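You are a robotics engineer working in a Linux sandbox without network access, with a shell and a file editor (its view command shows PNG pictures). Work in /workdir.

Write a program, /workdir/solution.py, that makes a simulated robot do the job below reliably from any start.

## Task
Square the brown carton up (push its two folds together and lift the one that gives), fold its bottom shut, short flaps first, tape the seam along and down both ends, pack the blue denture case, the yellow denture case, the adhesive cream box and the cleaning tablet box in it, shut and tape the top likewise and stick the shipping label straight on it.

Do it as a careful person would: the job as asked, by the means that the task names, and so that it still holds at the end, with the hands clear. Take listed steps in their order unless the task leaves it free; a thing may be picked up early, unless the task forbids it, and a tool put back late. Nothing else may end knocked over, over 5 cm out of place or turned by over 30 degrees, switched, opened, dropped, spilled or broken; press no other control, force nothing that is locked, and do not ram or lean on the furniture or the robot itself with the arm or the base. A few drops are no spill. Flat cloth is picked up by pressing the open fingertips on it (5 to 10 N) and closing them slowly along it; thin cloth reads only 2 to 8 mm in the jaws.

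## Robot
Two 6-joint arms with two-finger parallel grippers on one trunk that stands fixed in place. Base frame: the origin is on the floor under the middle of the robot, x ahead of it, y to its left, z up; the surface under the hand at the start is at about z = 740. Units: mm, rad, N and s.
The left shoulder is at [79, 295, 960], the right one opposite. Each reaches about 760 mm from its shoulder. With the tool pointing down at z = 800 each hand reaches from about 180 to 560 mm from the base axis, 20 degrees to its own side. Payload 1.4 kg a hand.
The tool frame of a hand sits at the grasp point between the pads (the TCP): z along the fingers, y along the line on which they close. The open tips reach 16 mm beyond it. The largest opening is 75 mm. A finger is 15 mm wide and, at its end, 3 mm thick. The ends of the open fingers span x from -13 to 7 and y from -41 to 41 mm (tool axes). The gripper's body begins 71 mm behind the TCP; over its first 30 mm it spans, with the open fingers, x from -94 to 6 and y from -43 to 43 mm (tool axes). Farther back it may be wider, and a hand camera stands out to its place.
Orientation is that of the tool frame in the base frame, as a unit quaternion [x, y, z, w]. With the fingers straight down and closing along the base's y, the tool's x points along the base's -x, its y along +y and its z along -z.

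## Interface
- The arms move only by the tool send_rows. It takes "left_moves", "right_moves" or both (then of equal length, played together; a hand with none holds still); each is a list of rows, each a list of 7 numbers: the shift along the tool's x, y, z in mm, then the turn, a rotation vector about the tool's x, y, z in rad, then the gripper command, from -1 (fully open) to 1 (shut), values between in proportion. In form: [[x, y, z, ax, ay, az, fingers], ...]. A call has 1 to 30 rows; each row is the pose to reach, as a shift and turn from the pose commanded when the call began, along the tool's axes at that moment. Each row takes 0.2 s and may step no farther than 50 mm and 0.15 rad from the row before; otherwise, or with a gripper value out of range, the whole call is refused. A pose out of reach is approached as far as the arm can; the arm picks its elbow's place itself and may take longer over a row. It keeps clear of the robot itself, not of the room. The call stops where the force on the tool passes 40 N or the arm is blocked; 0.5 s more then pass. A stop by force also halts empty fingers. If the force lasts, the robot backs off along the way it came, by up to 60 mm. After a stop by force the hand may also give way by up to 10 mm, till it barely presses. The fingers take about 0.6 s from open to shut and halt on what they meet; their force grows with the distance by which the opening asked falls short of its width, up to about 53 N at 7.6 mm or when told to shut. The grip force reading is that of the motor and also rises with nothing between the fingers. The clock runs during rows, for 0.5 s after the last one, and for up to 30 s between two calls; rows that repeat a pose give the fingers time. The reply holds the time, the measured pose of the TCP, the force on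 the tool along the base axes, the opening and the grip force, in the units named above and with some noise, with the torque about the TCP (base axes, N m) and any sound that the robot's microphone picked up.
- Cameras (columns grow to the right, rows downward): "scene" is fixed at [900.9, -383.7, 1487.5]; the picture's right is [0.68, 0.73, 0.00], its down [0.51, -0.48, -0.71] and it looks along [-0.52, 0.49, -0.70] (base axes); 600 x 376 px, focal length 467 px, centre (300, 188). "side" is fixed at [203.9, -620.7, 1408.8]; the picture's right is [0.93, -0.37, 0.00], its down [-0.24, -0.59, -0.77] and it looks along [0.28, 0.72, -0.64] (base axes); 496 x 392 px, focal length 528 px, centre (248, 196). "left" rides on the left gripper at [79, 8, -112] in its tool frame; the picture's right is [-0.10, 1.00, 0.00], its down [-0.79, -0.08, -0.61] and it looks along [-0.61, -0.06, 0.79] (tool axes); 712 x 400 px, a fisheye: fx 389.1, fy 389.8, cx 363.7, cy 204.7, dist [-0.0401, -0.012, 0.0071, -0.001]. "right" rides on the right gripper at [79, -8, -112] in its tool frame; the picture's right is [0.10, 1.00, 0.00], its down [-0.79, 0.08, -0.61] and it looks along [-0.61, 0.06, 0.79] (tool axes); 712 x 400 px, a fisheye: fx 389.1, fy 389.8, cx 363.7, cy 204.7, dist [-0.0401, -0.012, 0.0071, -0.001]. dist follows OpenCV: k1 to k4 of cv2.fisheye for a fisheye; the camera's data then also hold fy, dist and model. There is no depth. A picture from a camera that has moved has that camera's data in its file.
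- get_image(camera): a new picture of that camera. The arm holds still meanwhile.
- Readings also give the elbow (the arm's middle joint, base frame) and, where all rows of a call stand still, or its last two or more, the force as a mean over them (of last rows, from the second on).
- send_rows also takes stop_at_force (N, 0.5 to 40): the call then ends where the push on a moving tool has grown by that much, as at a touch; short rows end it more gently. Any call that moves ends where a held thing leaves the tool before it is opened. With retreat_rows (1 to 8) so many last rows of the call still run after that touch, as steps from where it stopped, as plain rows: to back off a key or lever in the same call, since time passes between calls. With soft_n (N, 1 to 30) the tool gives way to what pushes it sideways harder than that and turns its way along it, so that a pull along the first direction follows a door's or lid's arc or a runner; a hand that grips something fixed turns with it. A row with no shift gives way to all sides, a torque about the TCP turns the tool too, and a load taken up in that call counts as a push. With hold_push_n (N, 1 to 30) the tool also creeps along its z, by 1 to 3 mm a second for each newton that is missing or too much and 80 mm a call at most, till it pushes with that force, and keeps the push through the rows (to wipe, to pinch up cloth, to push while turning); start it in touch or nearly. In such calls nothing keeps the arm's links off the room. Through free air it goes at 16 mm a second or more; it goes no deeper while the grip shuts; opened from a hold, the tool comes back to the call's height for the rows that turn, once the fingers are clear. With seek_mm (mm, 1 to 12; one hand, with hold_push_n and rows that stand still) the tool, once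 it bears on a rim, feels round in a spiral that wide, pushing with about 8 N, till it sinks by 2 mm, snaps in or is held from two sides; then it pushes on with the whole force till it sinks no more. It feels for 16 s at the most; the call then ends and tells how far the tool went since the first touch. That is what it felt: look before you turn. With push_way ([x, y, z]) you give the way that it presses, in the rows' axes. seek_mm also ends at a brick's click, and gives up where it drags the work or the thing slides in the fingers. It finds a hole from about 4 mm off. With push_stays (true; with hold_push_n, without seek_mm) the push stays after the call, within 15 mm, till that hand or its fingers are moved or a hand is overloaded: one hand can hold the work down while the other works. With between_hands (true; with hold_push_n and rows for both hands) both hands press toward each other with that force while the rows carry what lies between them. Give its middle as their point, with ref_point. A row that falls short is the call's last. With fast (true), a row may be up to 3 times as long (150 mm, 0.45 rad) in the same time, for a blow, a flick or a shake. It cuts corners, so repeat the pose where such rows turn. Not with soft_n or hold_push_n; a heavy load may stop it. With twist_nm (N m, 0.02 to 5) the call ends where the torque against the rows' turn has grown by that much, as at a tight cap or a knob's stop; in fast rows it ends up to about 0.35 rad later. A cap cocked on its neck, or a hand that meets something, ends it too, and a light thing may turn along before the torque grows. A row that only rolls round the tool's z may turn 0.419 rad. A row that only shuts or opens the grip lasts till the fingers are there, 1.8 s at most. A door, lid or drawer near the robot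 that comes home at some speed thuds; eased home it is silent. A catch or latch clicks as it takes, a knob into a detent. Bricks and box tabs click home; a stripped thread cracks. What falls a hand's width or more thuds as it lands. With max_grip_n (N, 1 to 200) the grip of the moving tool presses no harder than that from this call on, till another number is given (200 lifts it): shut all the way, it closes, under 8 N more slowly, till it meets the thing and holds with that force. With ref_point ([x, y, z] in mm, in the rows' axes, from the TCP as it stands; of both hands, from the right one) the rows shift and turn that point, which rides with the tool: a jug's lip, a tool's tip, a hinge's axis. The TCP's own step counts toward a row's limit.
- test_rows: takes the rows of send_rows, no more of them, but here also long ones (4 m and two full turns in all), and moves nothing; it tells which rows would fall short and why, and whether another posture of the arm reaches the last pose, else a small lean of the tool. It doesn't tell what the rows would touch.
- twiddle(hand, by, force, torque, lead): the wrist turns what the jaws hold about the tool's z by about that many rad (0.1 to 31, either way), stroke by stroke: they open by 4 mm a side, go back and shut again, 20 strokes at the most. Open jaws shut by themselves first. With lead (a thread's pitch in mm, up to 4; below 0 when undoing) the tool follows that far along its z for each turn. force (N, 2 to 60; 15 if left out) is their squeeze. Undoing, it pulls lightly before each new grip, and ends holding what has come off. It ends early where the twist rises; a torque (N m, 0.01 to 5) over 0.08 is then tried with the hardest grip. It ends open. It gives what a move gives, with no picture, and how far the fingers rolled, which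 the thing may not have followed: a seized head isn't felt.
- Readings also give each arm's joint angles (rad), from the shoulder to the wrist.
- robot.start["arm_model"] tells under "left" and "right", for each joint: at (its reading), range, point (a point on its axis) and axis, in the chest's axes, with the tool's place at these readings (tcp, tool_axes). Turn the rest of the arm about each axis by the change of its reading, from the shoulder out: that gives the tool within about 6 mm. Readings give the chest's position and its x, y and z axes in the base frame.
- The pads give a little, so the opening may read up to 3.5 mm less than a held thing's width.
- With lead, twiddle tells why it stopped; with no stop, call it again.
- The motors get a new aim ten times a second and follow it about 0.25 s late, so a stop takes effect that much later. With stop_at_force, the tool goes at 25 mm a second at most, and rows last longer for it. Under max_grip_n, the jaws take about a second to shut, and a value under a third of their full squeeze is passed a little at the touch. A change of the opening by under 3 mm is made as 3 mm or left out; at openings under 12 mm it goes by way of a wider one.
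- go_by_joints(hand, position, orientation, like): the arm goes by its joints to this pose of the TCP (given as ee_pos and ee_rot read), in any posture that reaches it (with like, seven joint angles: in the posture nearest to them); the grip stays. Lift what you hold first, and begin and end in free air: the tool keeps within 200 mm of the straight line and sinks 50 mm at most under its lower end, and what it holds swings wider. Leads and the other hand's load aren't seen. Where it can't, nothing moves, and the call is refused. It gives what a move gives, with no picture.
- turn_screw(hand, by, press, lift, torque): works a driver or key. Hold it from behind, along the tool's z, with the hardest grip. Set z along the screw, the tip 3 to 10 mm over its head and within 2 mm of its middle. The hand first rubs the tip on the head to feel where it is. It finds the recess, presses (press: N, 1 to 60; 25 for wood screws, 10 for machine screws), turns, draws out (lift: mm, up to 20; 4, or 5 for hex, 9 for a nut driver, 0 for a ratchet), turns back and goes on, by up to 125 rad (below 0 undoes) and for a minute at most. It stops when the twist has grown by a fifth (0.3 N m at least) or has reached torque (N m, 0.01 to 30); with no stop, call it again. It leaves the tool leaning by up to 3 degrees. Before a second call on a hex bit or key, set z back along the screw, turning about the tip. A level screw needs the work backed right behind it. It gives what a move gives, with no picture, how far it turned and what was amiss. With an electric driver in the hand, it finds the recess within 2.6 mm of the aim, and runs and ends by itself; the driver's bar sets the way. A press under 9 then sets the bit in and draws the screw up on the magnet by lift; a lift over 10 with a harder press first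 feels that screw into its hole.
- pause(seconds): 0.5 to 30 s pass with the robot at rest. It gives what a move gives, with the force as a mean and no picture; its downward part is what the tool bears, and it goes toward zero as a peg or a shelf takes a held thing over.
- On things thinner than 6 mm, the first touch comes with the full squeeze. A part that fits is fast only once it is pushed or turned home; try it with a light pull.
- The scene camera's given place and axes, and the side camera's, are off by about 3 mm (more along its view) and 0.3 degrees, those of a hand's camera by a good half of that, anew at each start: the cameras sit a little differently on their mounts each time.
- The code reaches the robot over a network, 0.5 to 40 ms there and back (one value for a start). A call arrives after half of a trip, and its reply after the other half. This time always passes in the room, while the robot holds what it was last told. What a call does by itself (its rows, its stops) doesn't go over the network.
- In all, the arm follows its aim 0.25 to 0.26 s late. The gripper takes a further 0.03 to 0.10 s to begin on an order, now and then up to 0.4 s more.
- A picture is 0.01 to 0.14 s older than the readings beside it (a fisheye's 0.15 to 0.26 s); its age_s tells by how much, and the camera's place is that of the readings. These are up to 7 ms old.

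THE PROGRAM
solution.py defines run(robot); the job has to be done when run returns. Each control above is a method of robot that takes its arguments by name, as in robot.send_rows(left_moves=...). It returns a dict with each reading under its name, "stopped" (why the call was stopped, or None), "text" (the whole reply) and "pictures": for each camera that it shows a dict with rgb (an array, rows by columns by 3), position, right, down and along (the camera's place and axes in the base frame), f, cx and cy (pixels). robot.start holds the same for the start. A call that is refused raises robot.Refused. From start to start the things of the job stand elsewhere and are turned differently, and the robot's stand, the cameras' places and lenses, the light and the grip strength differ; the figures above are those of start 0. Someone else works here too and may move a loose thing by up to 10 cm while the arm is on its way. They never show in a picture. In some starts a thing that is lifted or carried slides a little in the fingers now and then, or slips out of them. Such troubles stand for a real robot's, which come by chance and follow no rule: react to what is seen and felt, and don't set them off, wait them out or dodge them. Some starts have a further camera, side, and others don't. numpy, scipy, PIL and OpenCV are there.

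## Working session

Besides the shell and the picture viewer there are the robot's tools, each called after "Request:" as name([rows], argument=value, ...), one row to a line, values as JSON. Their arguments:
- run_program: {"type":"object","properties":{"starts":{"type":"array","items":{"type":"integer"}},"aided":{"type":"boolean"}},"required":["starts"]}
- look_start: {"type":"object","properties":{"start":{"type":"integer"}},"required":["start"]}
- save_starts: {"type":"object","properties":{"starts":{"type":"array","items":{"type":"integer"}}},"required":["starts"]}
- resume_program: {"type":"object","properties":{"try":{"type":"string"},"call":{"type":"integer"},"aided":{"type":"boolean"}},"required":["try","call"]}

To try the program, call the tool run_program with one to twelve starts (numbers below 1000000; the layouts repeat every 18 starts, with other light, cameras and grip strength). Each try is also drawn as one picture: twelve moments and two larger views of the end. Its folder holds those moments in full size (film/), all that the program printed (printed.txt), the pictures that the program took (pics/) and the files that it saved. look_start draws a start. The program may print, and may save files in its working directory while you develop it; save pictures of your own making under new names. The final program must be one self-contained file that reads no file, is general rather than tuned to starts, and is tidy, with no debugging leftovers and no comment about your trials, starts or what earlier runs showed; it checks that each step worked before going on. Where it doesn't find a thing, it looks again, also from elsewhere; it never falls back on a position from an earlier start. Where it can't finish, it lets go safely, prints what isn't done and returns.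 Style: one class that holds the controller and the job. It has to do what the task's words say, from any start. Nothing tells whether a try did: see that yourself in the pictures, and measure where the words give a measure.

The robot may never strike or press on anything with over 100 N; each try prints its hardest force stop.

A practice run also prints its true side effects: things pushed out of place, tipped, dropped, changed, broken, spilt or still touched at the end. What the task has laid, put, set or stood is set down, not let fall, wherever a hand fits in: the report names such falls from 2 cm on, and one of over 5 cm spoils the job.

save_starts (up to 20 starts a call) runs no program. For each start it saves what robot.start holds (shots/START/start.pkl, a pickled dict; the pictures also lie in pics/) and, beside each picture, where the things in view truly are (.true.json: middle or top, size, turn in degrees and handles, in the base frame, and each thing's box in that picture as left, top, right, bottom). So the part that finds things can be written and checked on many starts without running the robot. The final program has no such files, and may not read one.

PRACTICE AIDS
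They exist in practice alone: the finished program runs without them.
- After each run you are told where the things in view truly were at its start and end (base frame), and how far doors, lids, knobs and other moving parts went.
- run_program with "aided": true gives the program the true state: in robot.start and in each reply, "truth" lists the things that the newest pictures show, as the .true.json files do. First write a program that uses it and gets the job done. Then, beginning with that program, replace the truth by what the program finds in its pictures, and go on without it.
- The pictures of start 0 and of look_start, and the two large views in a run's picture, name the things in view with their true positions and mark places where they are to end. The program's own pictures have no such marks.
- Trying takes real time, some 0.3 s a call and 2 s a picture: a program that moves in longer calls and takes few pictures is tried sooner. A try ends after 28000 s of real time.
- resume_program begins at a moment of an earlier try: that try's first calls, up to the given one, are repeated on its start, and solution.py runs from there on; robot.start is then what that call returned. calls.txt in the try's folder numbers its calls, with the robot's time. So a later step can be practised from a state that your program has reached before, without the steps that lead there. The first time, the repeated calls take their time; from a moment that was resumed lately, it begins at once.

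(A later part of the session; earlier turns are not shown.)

```bash
cd /workdir && cat f/00_head.py f/05_things.py
```

```text
"""Builds a flat carton, packs it, tapes it shut and labels it, with two soft arms.

Lengths are in mm, angles in degrees, forces in N. A pose is a pair of a place and axes, a box is a pose with half sizes.
The geometry takes any leading dimensions, so that whole paths, and many candidates for them, are worked out at once.
"""
import cv2
import numpy as np
from scipy import ndimage
from scipy.spatial.transform import Rotation

rad, deg = np.radians, np.degrees
EX, EY, EZ = EYE = np.eye(3)
HANDS = ("left", "right")
SIDE = {"left": 1.0, "right": -1.0}
OTHER = {"left": "right", "right": "left"}
TABLE = 740.0

JOINT_LOW = np.array([-148, -88, 2, -88, 2, -118.0])
JOINT_HIGH = np.array([173, 118, 175, 88, 178, 118.0])
STIFFNESS = rad([80, 80, 80, 10, 10, 10])  # N m for each degree
FRICTION = np.array([0.35, 1.0, 0.8, 0.09, 0.1, 0.08])
MOST_TORQUE = np.array([5, 6, 5, 2.5, 2.5, 1.2])

# An arm's error: six joint offsets, its shift, its pitch, the wrist's softness, and its camera's shift and turn.
USUAL_ERROR = np.array([0, 0.3, 0, 1.0, 0, 0, 4, -1, -3, -0.8, 0.85, 0, 0, 0, 0, 0, 0])
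ERROR_SPREAD = np.array([0.6, 0.5, 0.5, 2.5, 1.5, 1.5, 2.5, 2, 2, 0.3, 0.25, 1.7, 1.7, 1.7, 0.17, 0.17, 0.17])

# Spheres (x, y, z, radius) in the tool's axes; a finger's y counts from its pad.
FINGER = np.array([(-3, 1.5, 14, 2), (5, 1.5, 14, 2), (-10, 3, 4, 3), (4, 3, 4, 3), (-19, 4, -6, 4), (3, 4, -6, 4), (-27, 6, -18, 6),
                   (1, 6, -18, 6), (-35, 8, -30, 8), (-1, 8, -30, 8), (-43, 14, -50, 14), (-7, 14, -50, 14), (-84, 14, -63, 12)])
PALM = np.array([(x, y, -77, 12) for x in (-83, -44, -5) for y in (-32, 0, 32)] + [(-44, 0, z, 31) for z in (-115, -150, -180)]
                + [(x, 0, -128, 9) for x in (5, 35, 58)] + [(86, 0, -126, 21)])
TIP_SPHERES = 8
TIP, EDGE = np.array([0, 0, 16.0]), np.array([7, 0, 16.0])
TRUNK = [(np.array([0, 0, 825.0]), EYE, np.array([190, 440, 37.0])), (np.array([0, 0, 1200.0]), EYE, np.array([40, 40, 400.0]))]


def vec(*parts):
    return np.stack(np.broadcast_arrays(*parts), -1).astype(float)


def size(v):
    return np.linalg.norm(v, axis=-1)


def unit(v):
    return v / size(v)[..., None]


def times(amount, v):
    return np.asarray(amount)[..., None] * v


def sin(angle):
    return np.sin(rad(angle))


def cos(angle):
    return np.cos(rad(angle))


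def heading(v):
    return deg(np.arctan2(v[..., 1], v[..., 0]))


def wrap(angle, period=360):
    return (angle + period / 2) % period - period / 2


def turn(axis, angle):
    skew, angle = np.cross(EYE, np.asarray(axis)[..., None, :]), np.asarray(angle)[..., None, None]
    return EYE + sin(angle) * skew + (1 - cos(angle)) * (skew @ skew)


def spin(v):
    """The turn about v by its length."""
    return turn(v / (size(v)[..., None] + 1e-12), size(v))


def spun(axes):
    return deg(Rotation.from_matrix(axes.reshape(-1, 3, 3)).as_rotvec()).reshape(axes.shape[:-1])


def back(axes):
    return np.swapaxes(axes, -1, -2)


def apply(axes, v):
    return (axes @ np.asarray(v, float)[..., None])[..., 0]


def frame(z, y):
    z, y = np.broadcast_arrays(unit(z), y)
    y = unit(y - times((y * z).sum(-1), z))
    return np.stack([np.cross(y, z), y, z], -1)


def leaning(x, y, roll):
    """The tool pointing down, rolled about the vertical and then leant toward x and y."""
    return spin(vec(y, np.negative(x), 0)) @ turn(EZ, roll) @ frame(-EZ, EY)


def within(outer, inner):
    """A pose or box given in the axes of another pose."""
    return (outer[0] + apply(outer[1], inner[0]), outer[1] @ inner[1], *inner[2:])


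def inverse(pose):
    return -apply(back(pose[1]), pose[0]), back(pose[1])


def shifted(pose, by):
    return (pose[0] + by, *pose[1:])


def withdrawn(pose, by):
    """The tool drawn back along its fingers."""
    return pose[0] - times(by, pose[1][..., 2]), pose[1]


def tool_at(point, axes, spot=TIP):
    """The pose at which that spot of the tool lies on the point."""
    return point - apply(axes, spot), axes


def rows(path):
    """The path with as many places as axes, and at least one row."""
    shape = np.broadcast_shapes(path[0].shape[:-1], path[1].shape[:-2], (1,))
    return np.broadcast_to(path[0], shape + (3,)), np.broadcast_to(path[1], shape + (3, 3))


def row(path, index):
    places, axes = rows(path)
    return places[..., index, :], axes[..., index, :, :]


def joined(*paths):
    paths = [rows(path) for path in paths]
    lead = np.broadcast_shapes(*(path[0].shape[:-2] for path in paths))
    return tuple(np.concatenate([np.broadcast_to(path[k], lead + path[k].shape[-2 - k:]) for path in paths], -2 - k) for k in (0, 1))


def least(*values):
    return np.min(np.broadcast_arrays(*values), 0)


def chain(hand, q):
    """The tool's pose, the axes behind joint 4, and the places of shoulder, elbow, joint 4 and wrist."""
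    side = SIDE[hand]
    base = turn(EZ, -side * q[..., 0])
    points = [vec(60, 300 * side, 960) + 20 * base[..., 0]]
    for k, link in enumerate(((0, 0, 264), (-60, 0, 245), (0, 0, 74))):
        axes = base @ turn(EY, q[..., 1:k + 2].sum(-1))
        points.append(points[-1] + apply(axes, link))
    tool = axes @ turn(EX, side * (90 - q[..., 4])) @ turn(EZ, -side * q[..., 5])
    return (points[-1] + apply(tool, (44, 0, 166.3)), tool), axes, points


def solve(hand, pose):
    """The joint angles for a pose, and how much farther the arm could stretch."""
    side, forearm, crook = SIDE[hand], np.hypot(245, 60), deg(np.arctan2(60, 245))
    wrist = pose[0] - apply(pose[1], (44, 0, 166.3)) - vec(60, 300 * side, 960)
    axes = turn(EZ, -heading(wrist)) @ pose[1]
    lean, swing = (heading(axes[..., ::-2, 2]) + 30) % 360 - 30, deg(np.arcsin(np.clip(-axes[..., 1, 2], -1, 1)))
    roll = heading((turn(EX, -swing) @ turn(EY, -lean) @ axes)[..., 0])
    reach = vec(wrist[..., 2] - 74 * cos(lean), size(wrist[..., :2]) - 20 - 74 * sin(lean))
    bend = deg(np.arccos(np.clip((size(reach) ** 2 - 264 ** 2 - forearm ** 2) / (2 * 264 * forearm), -1, 1)))
    upper = heading(reach) - heading(vec(264 + forearm * cos(bend), forearm * sin(bend)))
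    q = vec(-side * heading(wrist), upper, bend + crook, lean - upper - bend - crook, 90 - side * swing, -side * roll)
    return q, 264 + forearm - size(reach)


def jacobian(hand, q, spot):
    """For each joint, how a spot of the tool shifts (m) and turns for each rad."""
    tool, axes, (shoulder, elbow, fourth, wrist) = chain(hand, q)
    side, point = SIDE[hand], tool[0] + apply(tool[1], spot)
    joints = [(-side * EZ, vec(60, 300 * side, 0)), (axes[..., 1], shoulder), (axes[..., 1], elbow), (axes[..., 1], fourth),
              (-side * axes[..., 0], wrist), (-side * tool[1][..., 2], wrist)]
    return np.stack([np.concatenate(np.broadcast_arrays(np.cross(axis, point - at) / 1000, axis), -1) for axis, at in joints], -2)


def sag(q, error):
    """How far the links stand from where the motors read, by their offsets and their weight."""
    lean, swing = q[..., 1:4].sum(-1), q[..., 4] - 90
    wrist = sin(lean) * (0.69 + 0.62 * cos(swing)), 0.62 * sin(swing) * cos(lean)
    elbow = wrist[0] + 4.5 * sin(q[..., 1] + q[..., 2] - 14)
    soft = [error[10] * (0.37 * torque + 0.12 * np.tanh(torque / 0.05)) for torque in wrist]
    return error[:6] + vec(0, 0.03 * (elbow + 7.2 * sin(q[..., 1])), 0.03 * elbow, *soft, 0)


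def mounting(error):
    pivot, axes = vec(60, 0, 960), turn(EY, error[9])
    return pivot + error[6:9] - axes @ pivot, axes


def true_pose(hand, q, error):
    return within(mounting(error), chain(hand, q + sag(q, error))[0])


def motor_angles(hand, pose, error):
    """What the motors read at a true pose, and the margin to the nearest limit."""
    q, spare = solve(hand, within(inverse(mounting(error)), pose))
    q = q - sag(q - error[:6], error)
    return q, np.minimum(np.minimum(q - JOINT_LOW, JOINT_HIGH - q).min(-1), spare / 2)


def box_gap(spheres, box):
    """For each pose and sphere, its distance from the box."""
    local = np.abs((spheres[0] - np.asarray(box[0])[..., None, :]) @ box[1]) - box[2]
    return size(np.maximum(local, 0)) + np.minimum(local.max(-1), 0) - spheres[1]


def sphere_gap(one, other):
    square = (one[0] ** 2).sum(-1)[..., None] + (other[0] ** 2).sum(-1)[..., None, :] - 2 * one[0] @ back(other[0])
    return (np.sqrt(np.maximum(square, 0)) - one[1][:, None] - other[1]).min((-1, -2))


def search(score, *bounds, rounds=8, crowd=96):
    """The parameters within the bounds that score highest, and that score. score gets a column of values for each."""
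    low, high = np.array(bounds, float).T
    chance = np.random.default_rng(0)
    tried = chance.uniform(low, high, (4 * crowd, len(low)))
    scores = score(*tried.T[..., None])
    for _ in range(rounds):
        top = np.argsort(-scores)[:crowd // 6]
        tried, scores = tried[top], scores[top]
        parents = tried[chance.integers(len(top), size=crowd) ** 2 // len(top)]
        spread = (0.7 * tried.std(0) + 0.02 * (high - low)) * chance.uniform(0.1, 1, (crowd, 1))
        new = np.clip(parents + spread * chance.normal(size=parents.shape), low, high)
        tried, scores = np.vstack([tried, new]), np.r_[scores, score(*new.T[..., None])]
    return tried[scores.argmax()], scores.max()


def hinge(facing, angle):
    """The hinge of the upper flap on the wall that faces that way, folded in by the angle: x out of the flap, z to its rim."""
    return within((0, turn(EZ, facing)), (vec(70, 0, 48) if facing % 180 else vec(95, 0, 44.5), turn(EY, np.negative(angle))))


def flap(carton, facing, angle):
    return within(within(carton, hinge(facing, angle)), (vec(0, 0, 35), EYE, vec(1.75, 95 if facing % 180 else 67, 35)))


def on_flap(carton, facing, angle, along, out):
    return within(within(carton, hinge(facing, angle)), (vec(3, along, out), EYE))[0]


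def flap_grip(carton, facing, angle, slant, along, out=52):
    """The jaws round a flap, the fingers slanting along its hinge."""
    return within(within(carton, hinge(facing, angle)), (vec(0, along, out), frame(vec(0, sin(slant), -cos(slant)), -EX)))


def body(carton, above=48):
    """The carton's box from the table up to that height over its middle."""
    below = carton[0][..., 2] - TABLE
    return within(carton, (vec(0, 0, (above - below) / 2), EYE, vec(97, 72, (above + below) / 2)))


# The tape gun's axes: x toward its roller, y toward its roll, z up as it lies.
ROLLER = vec(142, -47, 0)
GUN_WEIGHT = 5.5
GUN_SPHERES = np.array([(x, -15, 0, 18) for x in (-140, -112, -84, -56)] + [(35, 12, 0, 56), (-20, -15, -10, 22), (95, -30, -22, 12), (125, -25, 0, 14)]
                       + [(142, -47, z, 13) for z in (-17, 0, 17)])


def gun_grip(facing, along=-60):
    """The jaws round the gun's handle, with the hand's camera toward the roller (1) or away from it (-1)."""
    return vec(along, -15, -7), frame(-EZ, -facing * EY)


def gun_on(carton, along, up, slope, across=0):
    """The gun with its roller at that place in the plane of the seam."""
    return within(carton, tool_at(vec(along, across, up), frame(EY, vec(-sin(slope), 0, cos(slope))), ROLLER))
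```

```bash
cd /workdir && cat f/20_arm.py f/dev0.py f/dev1.py
```

```text
class Packer:
    """The controller of both arms, and the job."""

    def __init__(self, robot):
        self.robot, self.now = robot, robot.start
        self.error = {hand: USUAL_ERROR for hand in HANDS}
        self.sent = {hand: self.reading(hand) for hand in HANDS}
        self.goal = {hand: self.pose(hand) for hand in HANDS}
        self.opening = {hand: min(self.now[hand + "_opening"], 75) for hand in HANDS}
        self.bias = {hand: np.zeros(6) for hand in HANDS}
        self.drag = {hand: np.zeros(6) for hand in HANDS}
        self.push = {hand: (np.zeros(3), TIP) for hand in HANDS}
        self.weight = {hand: (np.zeros(3), TIP) for hand in HANDS}
        self.carried = {hand: np.zeros((0, 4)) for hand in HANDS}
        self.things = {}

    # The arms

    def call(self, name, **arguments):
        self.now = {**self.now, **getattr(self.robot, name)(**arguments)}
        self.noted(name, arguments)  #DEV

    def reading(self, hand):
        return vec(*self.now[hand + "_ee_pos"]), Rotation.from_quat(self.now[hand + "_ee_rot"]).as_matrix()

    def angles(self, hand):
        return solve(hand, self.reading(hand))[0]

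    def lag(self, hand):
        return solve(hand, self.sent[hand])[0] - self.angles(hand)

    def link_angles(self, hand):
        """The motors' angles, less what the gears give under the load."""
        lag = self.lag(hand)
        return self.angles(hand) - 0.04 * lag - vec(0.12, 0, 0, 0, 0, 0) * np.tanh(10 * lag)

    def pose(self, hand):
        return true_pose(hand, self.link_angles(hand), self.error[hand])

    def point(self, hand, spot=TIP):
        return within(self.pose(hand), (spot, EYE))[0]

    def torque(self, hand, q, load):
        return apply(jacobian(hand, q, load[1])[..., :3], load[0])

    def felt(self, hand, spot=TIP):
        """The force that the tool exerts at that spot, besides bearing what it holds."""
        q = self.angles(hand)
        torque = STIFFNESS * self.lag(hand) - self.torque(hand, q, self.weight[hand]) - FRICTION * self.drag[hand]
        return np.linalg.lstsq(jacobian(hand, q, spot)[:, :3] / FRICTION[:, None], torque / FRICTION, rcond=None)[0]

    def resume(self, hand):
        """Makes the pose where the hand stands its command again."""
        place, axes = self.sent[hand] = self.reading(hand)
        try:
            self.call("go_by_joints", hand=hand, position=place.tolist(), orientation=Rotation.from_matrix(axes).as_quat().tolist())
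        except self.robot.Refused:
            pass
        self.goal[hand], self.bias[hand] = self.pose(hand), np.zeros(6)

    def send(self, paths, **options):
        """Plays the paths' rows, each led by as much as friction and loads hold the arm back."""
        commands = {}
        for hand, path in paths.items():
            q = motor_angles(hand, joined(self.goal[hand], path), self.error[hand])[0]
            drags = []
            for change in np.diff(q, axis=0):
                self.drag[hand] = np.clip(self.drag[hand] + change / 0.2, -1, 1)
                drags.append(self.drag[hand])
            before = solve(hand, self.sent[hand])[0]
            lead = self.bias[hand] + sum(self.torque(hand, q, load[hand]) for load in (self.push, self.weight)) / STIFFNESS
            lead += 0.7 * FRICTION / STIFFNESS * np.array(drags[:1] + drags)
            lead += times(np.linspace(1, 0, len(q)) ** 2, before - q[0] - lead[0])
            commands[hand], self.goal[hand] = np.clip(q + lead, JOINT_LOW + 0.3, JOINT_HIGH - 0.3), row(path, -1)
        poses = [chain(hand, q)[0] for hand, q in commands.items()]
        strides = np.max([np.maximum(size(np.diff(p, axis=0)) / 45, size(spun(back(R[:-1]) @ R[1:])) / 8) for p, R in poses], 0)
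        marks = np.concatenate([k + np.arange(1, n + 1) / n for k, n in enumerate(strides.astype(int) + 1)])
        for part in np.array_split(marks, -(-len(marks) // 30)):
            moves = {}
            for hand, q in commands.items():
                path = chain(hand, vec(*(np.interp(part, np.arange(len(q)), joint) for joint in q.T)))[0]
                place, axes = within(inverse(self.sent[hand]), path)
                moves[hand + "_moves"] = np.c_[place, rad(spun(axes)), np.full(len(part), 1 - self.opening[hand] / 37.5)].tolist()
                self.sent[hand] = row(path, -1)
            self.call("send_rows", **moves, **options)
            if self.now["stopped"] or "out of reach" in self.now["text"]:
                for hand in paths:
                    self.resume(hand)
                return False
        return True

    def spaced(self, paths, step):
        """The paths from the hands' goals on, with equal numbers of rows at most one step apart."""
        count = max(len(rows(path)[0]) for path in paths.values())
        ways = {hand: joined(self.goal[hand], row(path, np.minimum(np.arange(count), len(rows(path)[0]) - 1))) for hand, path in paths.items()}
        legs = {hand: (np.diff(p, axis=0), spun(R[1:] @ back(R[:-1]))) for hand, (p, R) in ways.items()}
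        steps = np.max([np.maximum(size(shift) / step, size(swing) / min(step / 2.5, 7)) for shift, swing in legs.values()], 0).astype(int) + 1
        leg, share = np.repeat(np.arange(count), steps), np.concatenate([np.arange(1, n + 1) / n for n in steps])
        return {hand: (p[leg] + times(share, legs[hand][0][leg]), spin(times(share, legs[hand][1][leg])) @ R[leg]) for hand, (p, R) in ways.items()}

    def move(self, step=15, **paths):
        return self.send(self.spaced(paths, step))

    def correct(self, hand):
        """Leads the arm on by what it still lacks of its goal, except in the direction in which it pushes."""
        q, (force, spot) = self.link_angles(hand), self.push[hand]
        motion = jacobian(hand, q, spot).T
        way = np.r_[force / (size(force) + 1e-9), 0, 0, 0]
        lack = motion @ (motor_angles(hand, self.goal[hand], self.error[hand])[0] - q)
        torque = STIFFNESS * (self.bias[hand] + 0.8 * np.linalg.solve(motion, lack - way * (way @ lack)))
        torque -= (way @ np.linalg.solve(motion.T, torque)) * (way @ motion)
        self.bias[hand] = torque / max(1, *np.abs(torque / MOST_TORQUE)) / STIFFNESS

    def settle(self, *hands, rounds=2):
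        for _ in range(rounds):
            for hand in hands:
                self.correct(hand)
            self.send({hand: self.goal[hand] for hand in hands})

    def follow(self, step=8, **paths):
        """Goes along the paths row by row, and corrects the arms after each."""
        paths = self.spaced(paths, step)
        for k in range(len(next(iter(paths.values()))[0])):
            if not self.send({hand: row(path, k) for hand, path in paths.items()}):
                return False
            for hand in paths:
                self.correct(hand)
        return True

    def press(self, hand, force, spot=TIP):
        self.push[hand] = np.array(force, float), spot

    def relax(self, *hands):
        for hand in hands:
            self.push[hand], self.bias[hand] = (np.zeros(3), TIP), np.zeros(6)

    def jaws(self, hand, opening, **options):
        self.opening[hand] = opening
        self.send({hand: row(self.goal[hand], [0] * 5)}, **options)
        return self.now[hand + "_opening"]

    # Keeping clear

    def spheres(self, hand, path, opening=0):
        """Spheres that cover the arm along a path, the fingertips first, and its margin to the limits."""
        path = rows(path)
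        q, margin = motor_angles(hand, path, self.error[hand])
        finger = FINGER + (0, opening / 2, 0, 0)
        tool = np.vstack([np.stack([finger, finger * (1, -1, 1, 1)], 1).reshape(-1, 4), PALM, self.carried[hand]])
        _, axes, (shoulder, elbow, fourth, wrist) = chain(hand, q + self.error[hand][:6])
        forearm = -230 * (axes @ turn(EY, -q[..., 3]))[..., 2]
        arm = [(wrist - 62 * axes[..., 0], 42), ((wrist + fourth) / 2 - 45 * axes[..., 0], 30), (elbow, 48), (0.4 * shoulder + 0.6 * elbow, 38)]
        arm += [(fourth + share * forearm, 43) for share in np.linspace(0, 1, 5)]
        links = np.stack([centre for centre, _ in arm], -2) + self.error[hand][6:9]
        centres = np.concatenate([path[0][..., None, :] + tool[:, :3] @ back(path[1]), links], -2)
        return centres, np.r_[tool[:, 3], [radius for _, radius in arm]], margin

    def standing(self, hand):
        return self.spheres(hand, self.goal[hand], self.opening[hand])

    def room(self, *without):
        return TRUNK + [box for name, box in self.things.items() if name not in without]

    def gaps(self, spheres, boxes, arms=(), table=TABLE):
        """For each pose, the least distance from the limits, the table, the boxes and other arms."""
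        return least(2.5 * spheres[2], (spheres[0][..., 2] - spheres[1]).min(-1) - table,
                     *(box_gap(spheres, box).min(-1) for box in boxes), *(sphere_gap(spheres, arm) - 6 for arm in arms))

    def slant_gaps(self, spheres, *boxes):
        """The same for boxes that the fingertips touch: near the tips, a small distance counts for more."""
        share = np.clip(size(spheres[0] - spheres[0][..., :4, :].mean(-2, keepdims=True)) / 150, 0.05, 1)
        return least(*((box_gap(spheres, box) / share)[..., TIP_SPHERES:].min(-1) for box in boxes))

    def travel(self, hand, pose, opening=None, boxes=None):
        """Goes through free air, along a curve of the joints that keeps clear of everything."""
        opening = self.opening[hand] if opening is None else opening
        boxes, other = self.room() if boxes is None else boxes, [self.standing(OTHER[hand])]
        first, last = motor_angles(hand, joined(self.goal[hand], pose), self.error[hand])[0]

        def curve(bulge, count=19):
            t, bulge = np.linspace(0, 1, count)[:, None], vec(*bulge)
            q = first + (last - first) * t + 3 * t * (1 - t) * ((1 - t) * bulge[..., :6] + t * bulge[..., 6:])
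            return true_pose(hand, np.clip(q, JOINT_LOW, JOINT_HIGH), self.error[hand])

        def score(*bulge):
            path = curve(bulge)
            gaps = self.gaps(self.spheres(hand, path, max(opening, self.opening[hand])), boxes, other)
            run = np.cumsum(size(np.diff(path[0], axis=-2, prepend=path[0][..., :1, :])), -1)
            wanted = least(35, gaps[..., :1] + run / 4, gaps[..., -1:] + (run[..., -1:] - run) / 4)
            return (gaps - wanted).min(-1) - np.abs(vec(*bulge)).sum((-1, -2)) / 25 - run[..., -1] / 100

        bulge, best = np.zeros(12), score(*np.zeros((12, 1, 1)))[0]
        for reach in (20, 45, 80):
            if best < -9 - reach / 10:
                bulge, best = max((bulge, best), search(score, *[(-reach, reach)] * 12, crowd=48, rounds=10), key=lambda found: found[1])
        say("travel", hand, round(best), self.gaps(self.spheres(hand, curve(bulge), opening), boxes, other)[::3].round()) if best < -15 else 0  #DEV
        self.relax(hand)
        self.opening[hand] = opening
        path = curve(bulge, 41)
        count = int(np.maximum(size(np.diff(path[0], axis=0)) / 28, size(spun(path[1][1:] @ back(path[1][:-1]))) / 6).sum()) + 3
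        return self.send({hand: row(curve(bulge, count), slice(1, None))})


import pickle
np.set_printoptions(precision=1, suppress=True, linewidth=200)
DBG = open("dbg.txt", "w")
TRUTH, LOG = {}, []


def say(*a):
    print(*[round(float(k), 1) if isinstance(k, (float, np.floating)) else k for k in a], file=DBG, flush=True)

    def noted(self, name, arguments):
        self.calls = getattr(self, "calls", 0) + 1
        for t in self.now.get("truth") or []:
            TRUTH[t["name"].replace("brown carton ", "")] = t
        extra = [l for l in self.now["text"].split("\n") if l and not l.startswith(("time", "left_", "right_", "chest", "left joints", "right joints", "stops so far"))]
        if extra and name != "get_image":
            say("TEXT", self.calls, *extra)

    def show(self, tag="", hands="", ref=None):
        T = {t["name"].replace("brown carton ", ""): t for t in self.now.get("truth") or []}
        out = [self.calls, tag] + ["".join(w[0] for w in n.split()).replace("f", "F", n.startswith("front")) + "=%d" % t["now"] for n, t in sorted(T.items())
                                   if "now" in t and "door" not in n and "back wall" != n != "right wall" and abs(t["now"]) > 1.5]
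        if "inside" in T:
            out += [T["inside"]["top"], "%d" % T["inside"]["yaw"]]
        if "brown carton" in T:
            out += ["t%d" % T["brown carton"]["tilt"]]
        for h in HANDS:
            if h[0] in hands:
                p, R = self.pose(h)
                spot = self.push[h][1]
                G = EYE if ref is None else ref[1]
                out += ["|" + h[0], (self.point(h, spot) - (0 if ref is None else ref[0])) @ G, "e", (self.point(h, spot) - within(self.goal[h], (spot, EYE))[0]) @ G,
                        size(spun(R @ self.goal[h][1].T)), "F", self.felt(h, spot) @ G]
        say(*out)

    def peek(self, *cameras):
        for camera in cameras or ("side", "scene"):
            if camera in self.robot.start["pictures"] or camera != "side" or True:
                try:
                    self.call("get_image", camera=camera)
                except self.robot.Refused:
                    pass

    def true_carton(self, z=860):
        for n in ("inside", "brown carton", "left wall", "right wall"):
            TRUTH.pop(n, None)
        self.peek()
        T = TRUTH
        if "inside" in T:
            c, X = vec(*T["inside"]["top"]), turn(EZ, T["inside"]["yaw"]) @ EX
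            c = c + X * 70 * sin(90 - T.get("left wall", T.get("right wall", {"now": 90}))["now"])
        else:
            l, r = vec(*T["left wall"]["centre"]), vec(*T["right wall"]["centre"])
            c, X = (l + r) / 2, unit(l - r)
        c[2] = z
        return c, turn(EZ, heading(X if X[1] + X[0] > 0 else -X))

    def start5(self):
        self.error = {"left": vec(-0.3, 0.4, -0.2, 3.7, -0.5, 0.9, 13.2, 1.1, -4.3, -0.8, 1, -0.1, -0.6, 0.5, -0.1, -0.1, 0.0),
                      "right": vec(-0.1, 1.1, -0.7, 2.6, -0.6, 0.9, 10.2, -2.0, -3.5, -1.2, 1, -2.7, -1.0, 0, 0, 0, 0)}
        for n, c, s, yaw in (("blue", (568, 219, 758), (78, 58, 36), -82), ("yellow", (569, 84, 758), (78, 58, 36), 11), ("cream", (366, -171, 752), (105, 30, 24), 144),
                             ("tablets", (573, -31, 757), (70, 45, 34), -102), ("feeder", (543, -159, 778), (120, 144, 76), -86), ("gun", (418, 395, 769), (307, 125, 58), 9)):
            self.things[n] = vec(*c), turn(EZ, yaw), vec(*s) / 2
        self.things["wall"] = within((vec(395, 111, 740), turn(EZ, 4)), (vec(0, 885, 400), EYE, vec(2000, 500, 1000)))
        self.things["leaflet"] = within((vec(395, 111, 740), turn(EZ, 4)), (vec(380, 0, 130), EYE, vec(100, 400, 135)))
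        for h in HANDS:
            self.resume(h)
```

```bash
cd /workdir && cat f/50_close.py f/60_gun.py x1.py m.sh d.sh fake.py
```

```text
    # Folding

    def fold_long_flaps(self, carton, target):
        """The right hand sets the carton to the target by its right flap; both hands fold the long flaps over the short ones."""
        room, rolled = self.room("carton"), np.linspace(0, 66, 4)

        def spanning(sideways, lean, across, high):
            return within(target, tool_at(vec(0, across, high), turn(EX, sideways) @ turn(EY, lean) @ frame(-EZ, EX)))

        def score(slant, along, *span):
            free = joined(flap_grip(carton, -90, 0, slant, along, vec(100, 52)), flap_grip(target, -90, 40, slant, along))
            right, left = self.spheres("right", flap_grip(target, -90, rolled, slant, along), 4), self.spheres("left", spanning(*span, vec(44, 44, 44, 44)), 75)
            return least(self.gaps(self.spheres("right", free, 45), room).min(-1), self.gaps(right, room, [left]).min(-1), 20,
                         box_gap(right, body(target)).min((-1, -2)) + 12,
                         self.gaps(left, room + [flap(target, 90, 0), flap(target, -90, rolled)]).min(-1) + 5) - (abs(along / 20) + abs(span[1] / 3) + abs(span[2] / 20))[:, 0]

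        (slant, along, *span), best = search(score, (20, 75), (-75, -20), (-45, 10), (-15, 15), (0, 45))
        say("long", vec(slant, along, *span), best)  #DEV
        self.things["carton"] = body(carton, 118)
        self.travel("right", flap_grip(carton, -90, 0, slant, along, 100), 45)
        self.follow(15, right=flap_grip(carton, -90, 0, slant, along))
        self.settle("right")
        self.jaws("right", 0)
        self.show("gripped", "r", carton)  #DEV
        start, end = flap_grip(carton, -90, 0, slant, along), flap_grip(target, -90, 0, slant, along)
        self.follow(15, right=joined(shifted(start, 3 * EZ), shifted(end, 3 * EZ), end))
        self.settle("right")
        self.show("set", "r", target)  #DEV
        self.things["carton"] = body(target, 70)
        self.travel("left", spanning(*span, 125), 75, self.room() + [flap(target, side, 0) for side in (90, -90)])
        self.follow(15, left=spanning(*span, vec(70, 44)))
        self.settle("left", rounds=1)
        self.show("shorts", "l", target)  #DEV
        for angle in rolled[1:]:
            self.follow(right=flap_grip(target, -90, angle, slant, along))
            self.show("roll", "r", target)  #DEV
        self.follow(right=flap_grip(target, -90, 40, slant, along))
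        self.jaws("right", 25)
        self.relax("right")
        self.move(right=withdrawn(self.goal["right"], 50))
        self.show("released", "l", target)  #DEV
        hold = self.plan_hold(target, 50, [self.standing("left")])
        self.things["carton"] = body(target, 105)
        self.travel("right", hold(85, 60), 14)
        for out, up in ((66, 47), (52, 38), (40, 24), (33, 11), (30, 1)):
            self.follow(right=hold(out, up))
            self.show("plough", "lr", target)  #DEV
        self.press("right", -8 * EZ, EDGE)
        self.settle("right", rounds=1)
        self.relax("left")
        self.move(left=spanning(*span, 125))
        self.show("pressed", "r", target)  #DEV

        folding, still = np.linspace(-30, 90, 7), [self.standing("right")]

        def pushing(x, y, roll, dx, dy, shift, angles=folding):
            share = (angles + 30) / 120
            return tool_at(on_flap(target, 90, angles, shift, 50), leaning(x + share * dx, y + share * dy, roll))

        def score(*way):
            left = self.spheres("left", pushing(*way))
            return least(self.gaps(left, room, still), self.slant_gaps(left, flap(target, 90, folding)), 20).min(-1) \
                - (abs(way[3] / 50) + abs(way[4] / 50) + abs(way[5] / 10))[:, 0]

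        way, best = search(score, (-40, 60), (-60, 60), (-180, 180), (-30, 30), (-30, 30), (-20, 50))
        say("second", way, best)  #DEV
        self.things["carton"] = body(target, 120)
        self.travel("left", shifted(row(pushing(*way), 0), 10 * target[1][:, 1]), 0)
        for angle in np.linspace(-20, 90, 12):
            self.follow(left=pushing(*way, angle), right=self.goal["right"])
            self.show("push %d" % angle, "lr", target) if angle % 20 else 0  #DEV
        self.press("left", -5 * EZ)
        self.settle("left", rounds=1)
        self.relax("right")
        self.follow(right=joined(hold(30, 6), hold(0, 6), hold(0, 0)))
        self.press("right", -8 * EZ, EDGE)
        self.settle("right", rounds=1)
        self.show("hold", "lr", target)  #DEV
        self.relax("left")
        self.move(left=withdrawn(self.goal["left"], 50))
        self.things["carton"] = body(target)
        self.show("left off", "r", target)  #DEV

    def plan_hold(self, carton, along, arms, boxes=()):
        """A pose in which the right hand's fingers lie across the seam and keep both long flaps down."""
        def holding(crossing, slope, out=0, up=0):
            way = vec(cos(crossing) * cos(slope), sin(crossing) * cos(slope), -sin(slope))
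            return within(carton, tool_at(vec(along, 14 - out, 49 + up), frame(way, np.cross(way, -EZ)), EDGE))

        def score(crossing, slope):
            right = self.spheres("right", holding(crossing, slope, vec(30, 30, 70), vec(0, 25, 60)), 14)
            return least(self.gaps(right, self.room("carton") + list(boxes), arms), box_gap(right, body(carton))[..., 26:].min(-1), 25).min(-1) - (slope / 2 + abs(crossing - 80) / 10)[:, 0]

        way, best = search(score, (35, 110), (12, 30), rounds=3, crowd=48)
        say("hold", way, best)  #DEV
        return lambda out=0, up=0: holding(*way, out, up)

    # The tape gun

    def take_gun(self, gun, facing):
        grip = within(gun, gun_grip(facing))
        self.things["gun"] = (*gun, vec(153, 62, 29))
        self.travel("left", withdrawn(grip, 70), 55)
        self.follow(15, left=withdrawn(grip, 25))
        self.move(6, left=grip)
        width = self.jaws("left", 0)
        say("gun width", width)  #DEV
        self.gun_hold = inverse(gun_grip(facing))
        self.carried["left"] = np.c_[within(self.gun_hold, (GUN_SPHERES[:, :3], EYE))[0], GUN_SPHERES[:, 3]]
        self.weight["left"] = GUN_WEIGHT * EZ, within(self.gun_hold, (vec(35, 0, -5), EYE))[0]
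        del self.things["gun"]
        self.follow(left=shifted(grip, 15 * EZ))

    def holding_gun(self, gun):
        return within(gun, inverse(self.gun_hold))

    def lay_gun(self, gun):
        grip = self.holding_gun(gun)
        self.follow(left=shifted(grip, 4 * EZ))
        self.weight["left"], self.carried["left"] = (np.zeros(3), TIP), np.zeros((0, 4))
        self.relax("left")
        self.move(5, left=grip)
        self.jaws("left", 55)
        self.move(left=withdrawn(grip, 70))
        self.things["gun"] = (*gun, vec(153, 62, 29))


def run(robot):
    b = Packer(robot)
    b.start5()
    carton = b.true_carton()
    b.things["carton"] = body(carton, 118)
    b.travel("left", (vec(300, 330, 1000), leaning(20, 0, 0)))
    gun = b.things["gun"][:2]
    b.take_gun(gun, -1)
    turned = tool_at(vec(372, 392, 769), turn(EZ, -50), vec(-60, -15, 0))
    b.follow(15, left=shifted(b.holding_gun(turned), 15 * EZ)); b.show("turned", "l")
    b.lay_gun(turned)
    target = vec(400, 60, 860), turn(EZ, 27)
    b.fold_long_flaps(carton, target)
    b.peek(); say(TRUTH["red tape gun"], turned[0])
    g = TRUTH["red tape gun"]
    b.take_gun((vec(*g["centre"]), turn(EZ, g["yaw"])), 1)
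    b.follow(15, left=shifted(b.goal["left"], 45 * EZ)); b.settle("left"); b.show("up", "l")
    b.peek(); say(TRUTH["red tape gun"], within(b.pose("left"), b.gun_hold)[0], b.bias["left"] * STIFFNESS)
#!/bin/bash
# dev build: m.sh exp.py
cd /workdir; cat f/0*.py f/dev0.py f/1*.py f/2*.py f/dev1.py f/[3-8]*.py "$@" > solution.py 2>/dev/null; python3 -m py_compile solution.py
#!/bin/bash
d=$(ls -d /workdir/runs/*/ | sort | tail -${2:-1}); for x in $d; do echo $x; sed -E 's/  +/ /g; s/\.0([], ])/\1/g; s/\.([] ])/\1/g; s/\[ /[/g; s/ \]/]/g; s/, / /g' $x/dbg.txt | cut -c1-${1:-200}; done
"""Runs solution.py against an ideal robot: fake.py [x y psi]"""
import sys, json, time, numpy as np
from scipy.spatial.transform import Rotation as Rot
class Fake:
    Refused = KeyError
    def __init__(s, poses, truth=()):
        s.P = poses; s.truth = list(truth); s.start = s.reply()
    def reply(s):
        r = dict(stopped=None, text="", pictures={c: None for c in ("left", "right", "scene", "side")}, truth=s.truth)
        for h, (p, R) in s.P.items():
            r.update({h + "_ee_pos": list(p), h + "_ee_rot": list(Rot.from_matrix(R).as_quat()), h + "_opening": 20.0, h + "_contact_force": [0, 0, 0]})
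        return r
    def send_rows(s, left_moves=None, right_moves=None, **k):
        for h, m in (("left", left_moves), ("right", right_moves)):
            if m:
                a = np.vstack([np.zeros(7), m]); assert len(m) <= 30 and np.linalg.norm(np.diff(a[:, :3], axis=0), axis=1).max() < 50
                assert (Rot.from_rotvec(a[1:, 3:6]) * Rot.from_rotvec(a[:-1, 3:6]).inv()).magnitude().max() < .15
                p, R = s.P[h]; s.P[h] = p + R @ m[-1][:3], R @ Rot.from_rotvec(m[-1][3:6]).as_matrix()
        return s.reply()
    def go_by_joints(s, hand, position, orientation, **k):
        s.P[hand] = np.array(position), Rot.from_quat(orientation).as_matrix(); return s.reply()
    def pause(s, **k): return s.reply()
    def get_image(s, **k): return s.reply()
if __name__ == "__main__":
    import solution as S
    S.DBG = sys.stdout
    S.Packer.show = lambda *a, **k: None
    c = [float(a) for a in sys.argv[1:]] or (359, 91, 92, 860)
    S.Packer.true_carton = lambda b, z=860: (S.vec(c[0], c[1], c[3]), S.turn(S.EZ, c[2]))
    T = json.load(open('shots/5/pics/000_scene.true.json')); t = time.time()
    S.run(Fake({"left": (S.vec(330, 300, 1000), S.leaning(20, 0, 0)), "right": (S.vec(300, -250, 1000), S.leaning(20, 0, 0))}, T if isinstance(T, list) else T['things']))
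    print(round(time.time() - t), 's')
```

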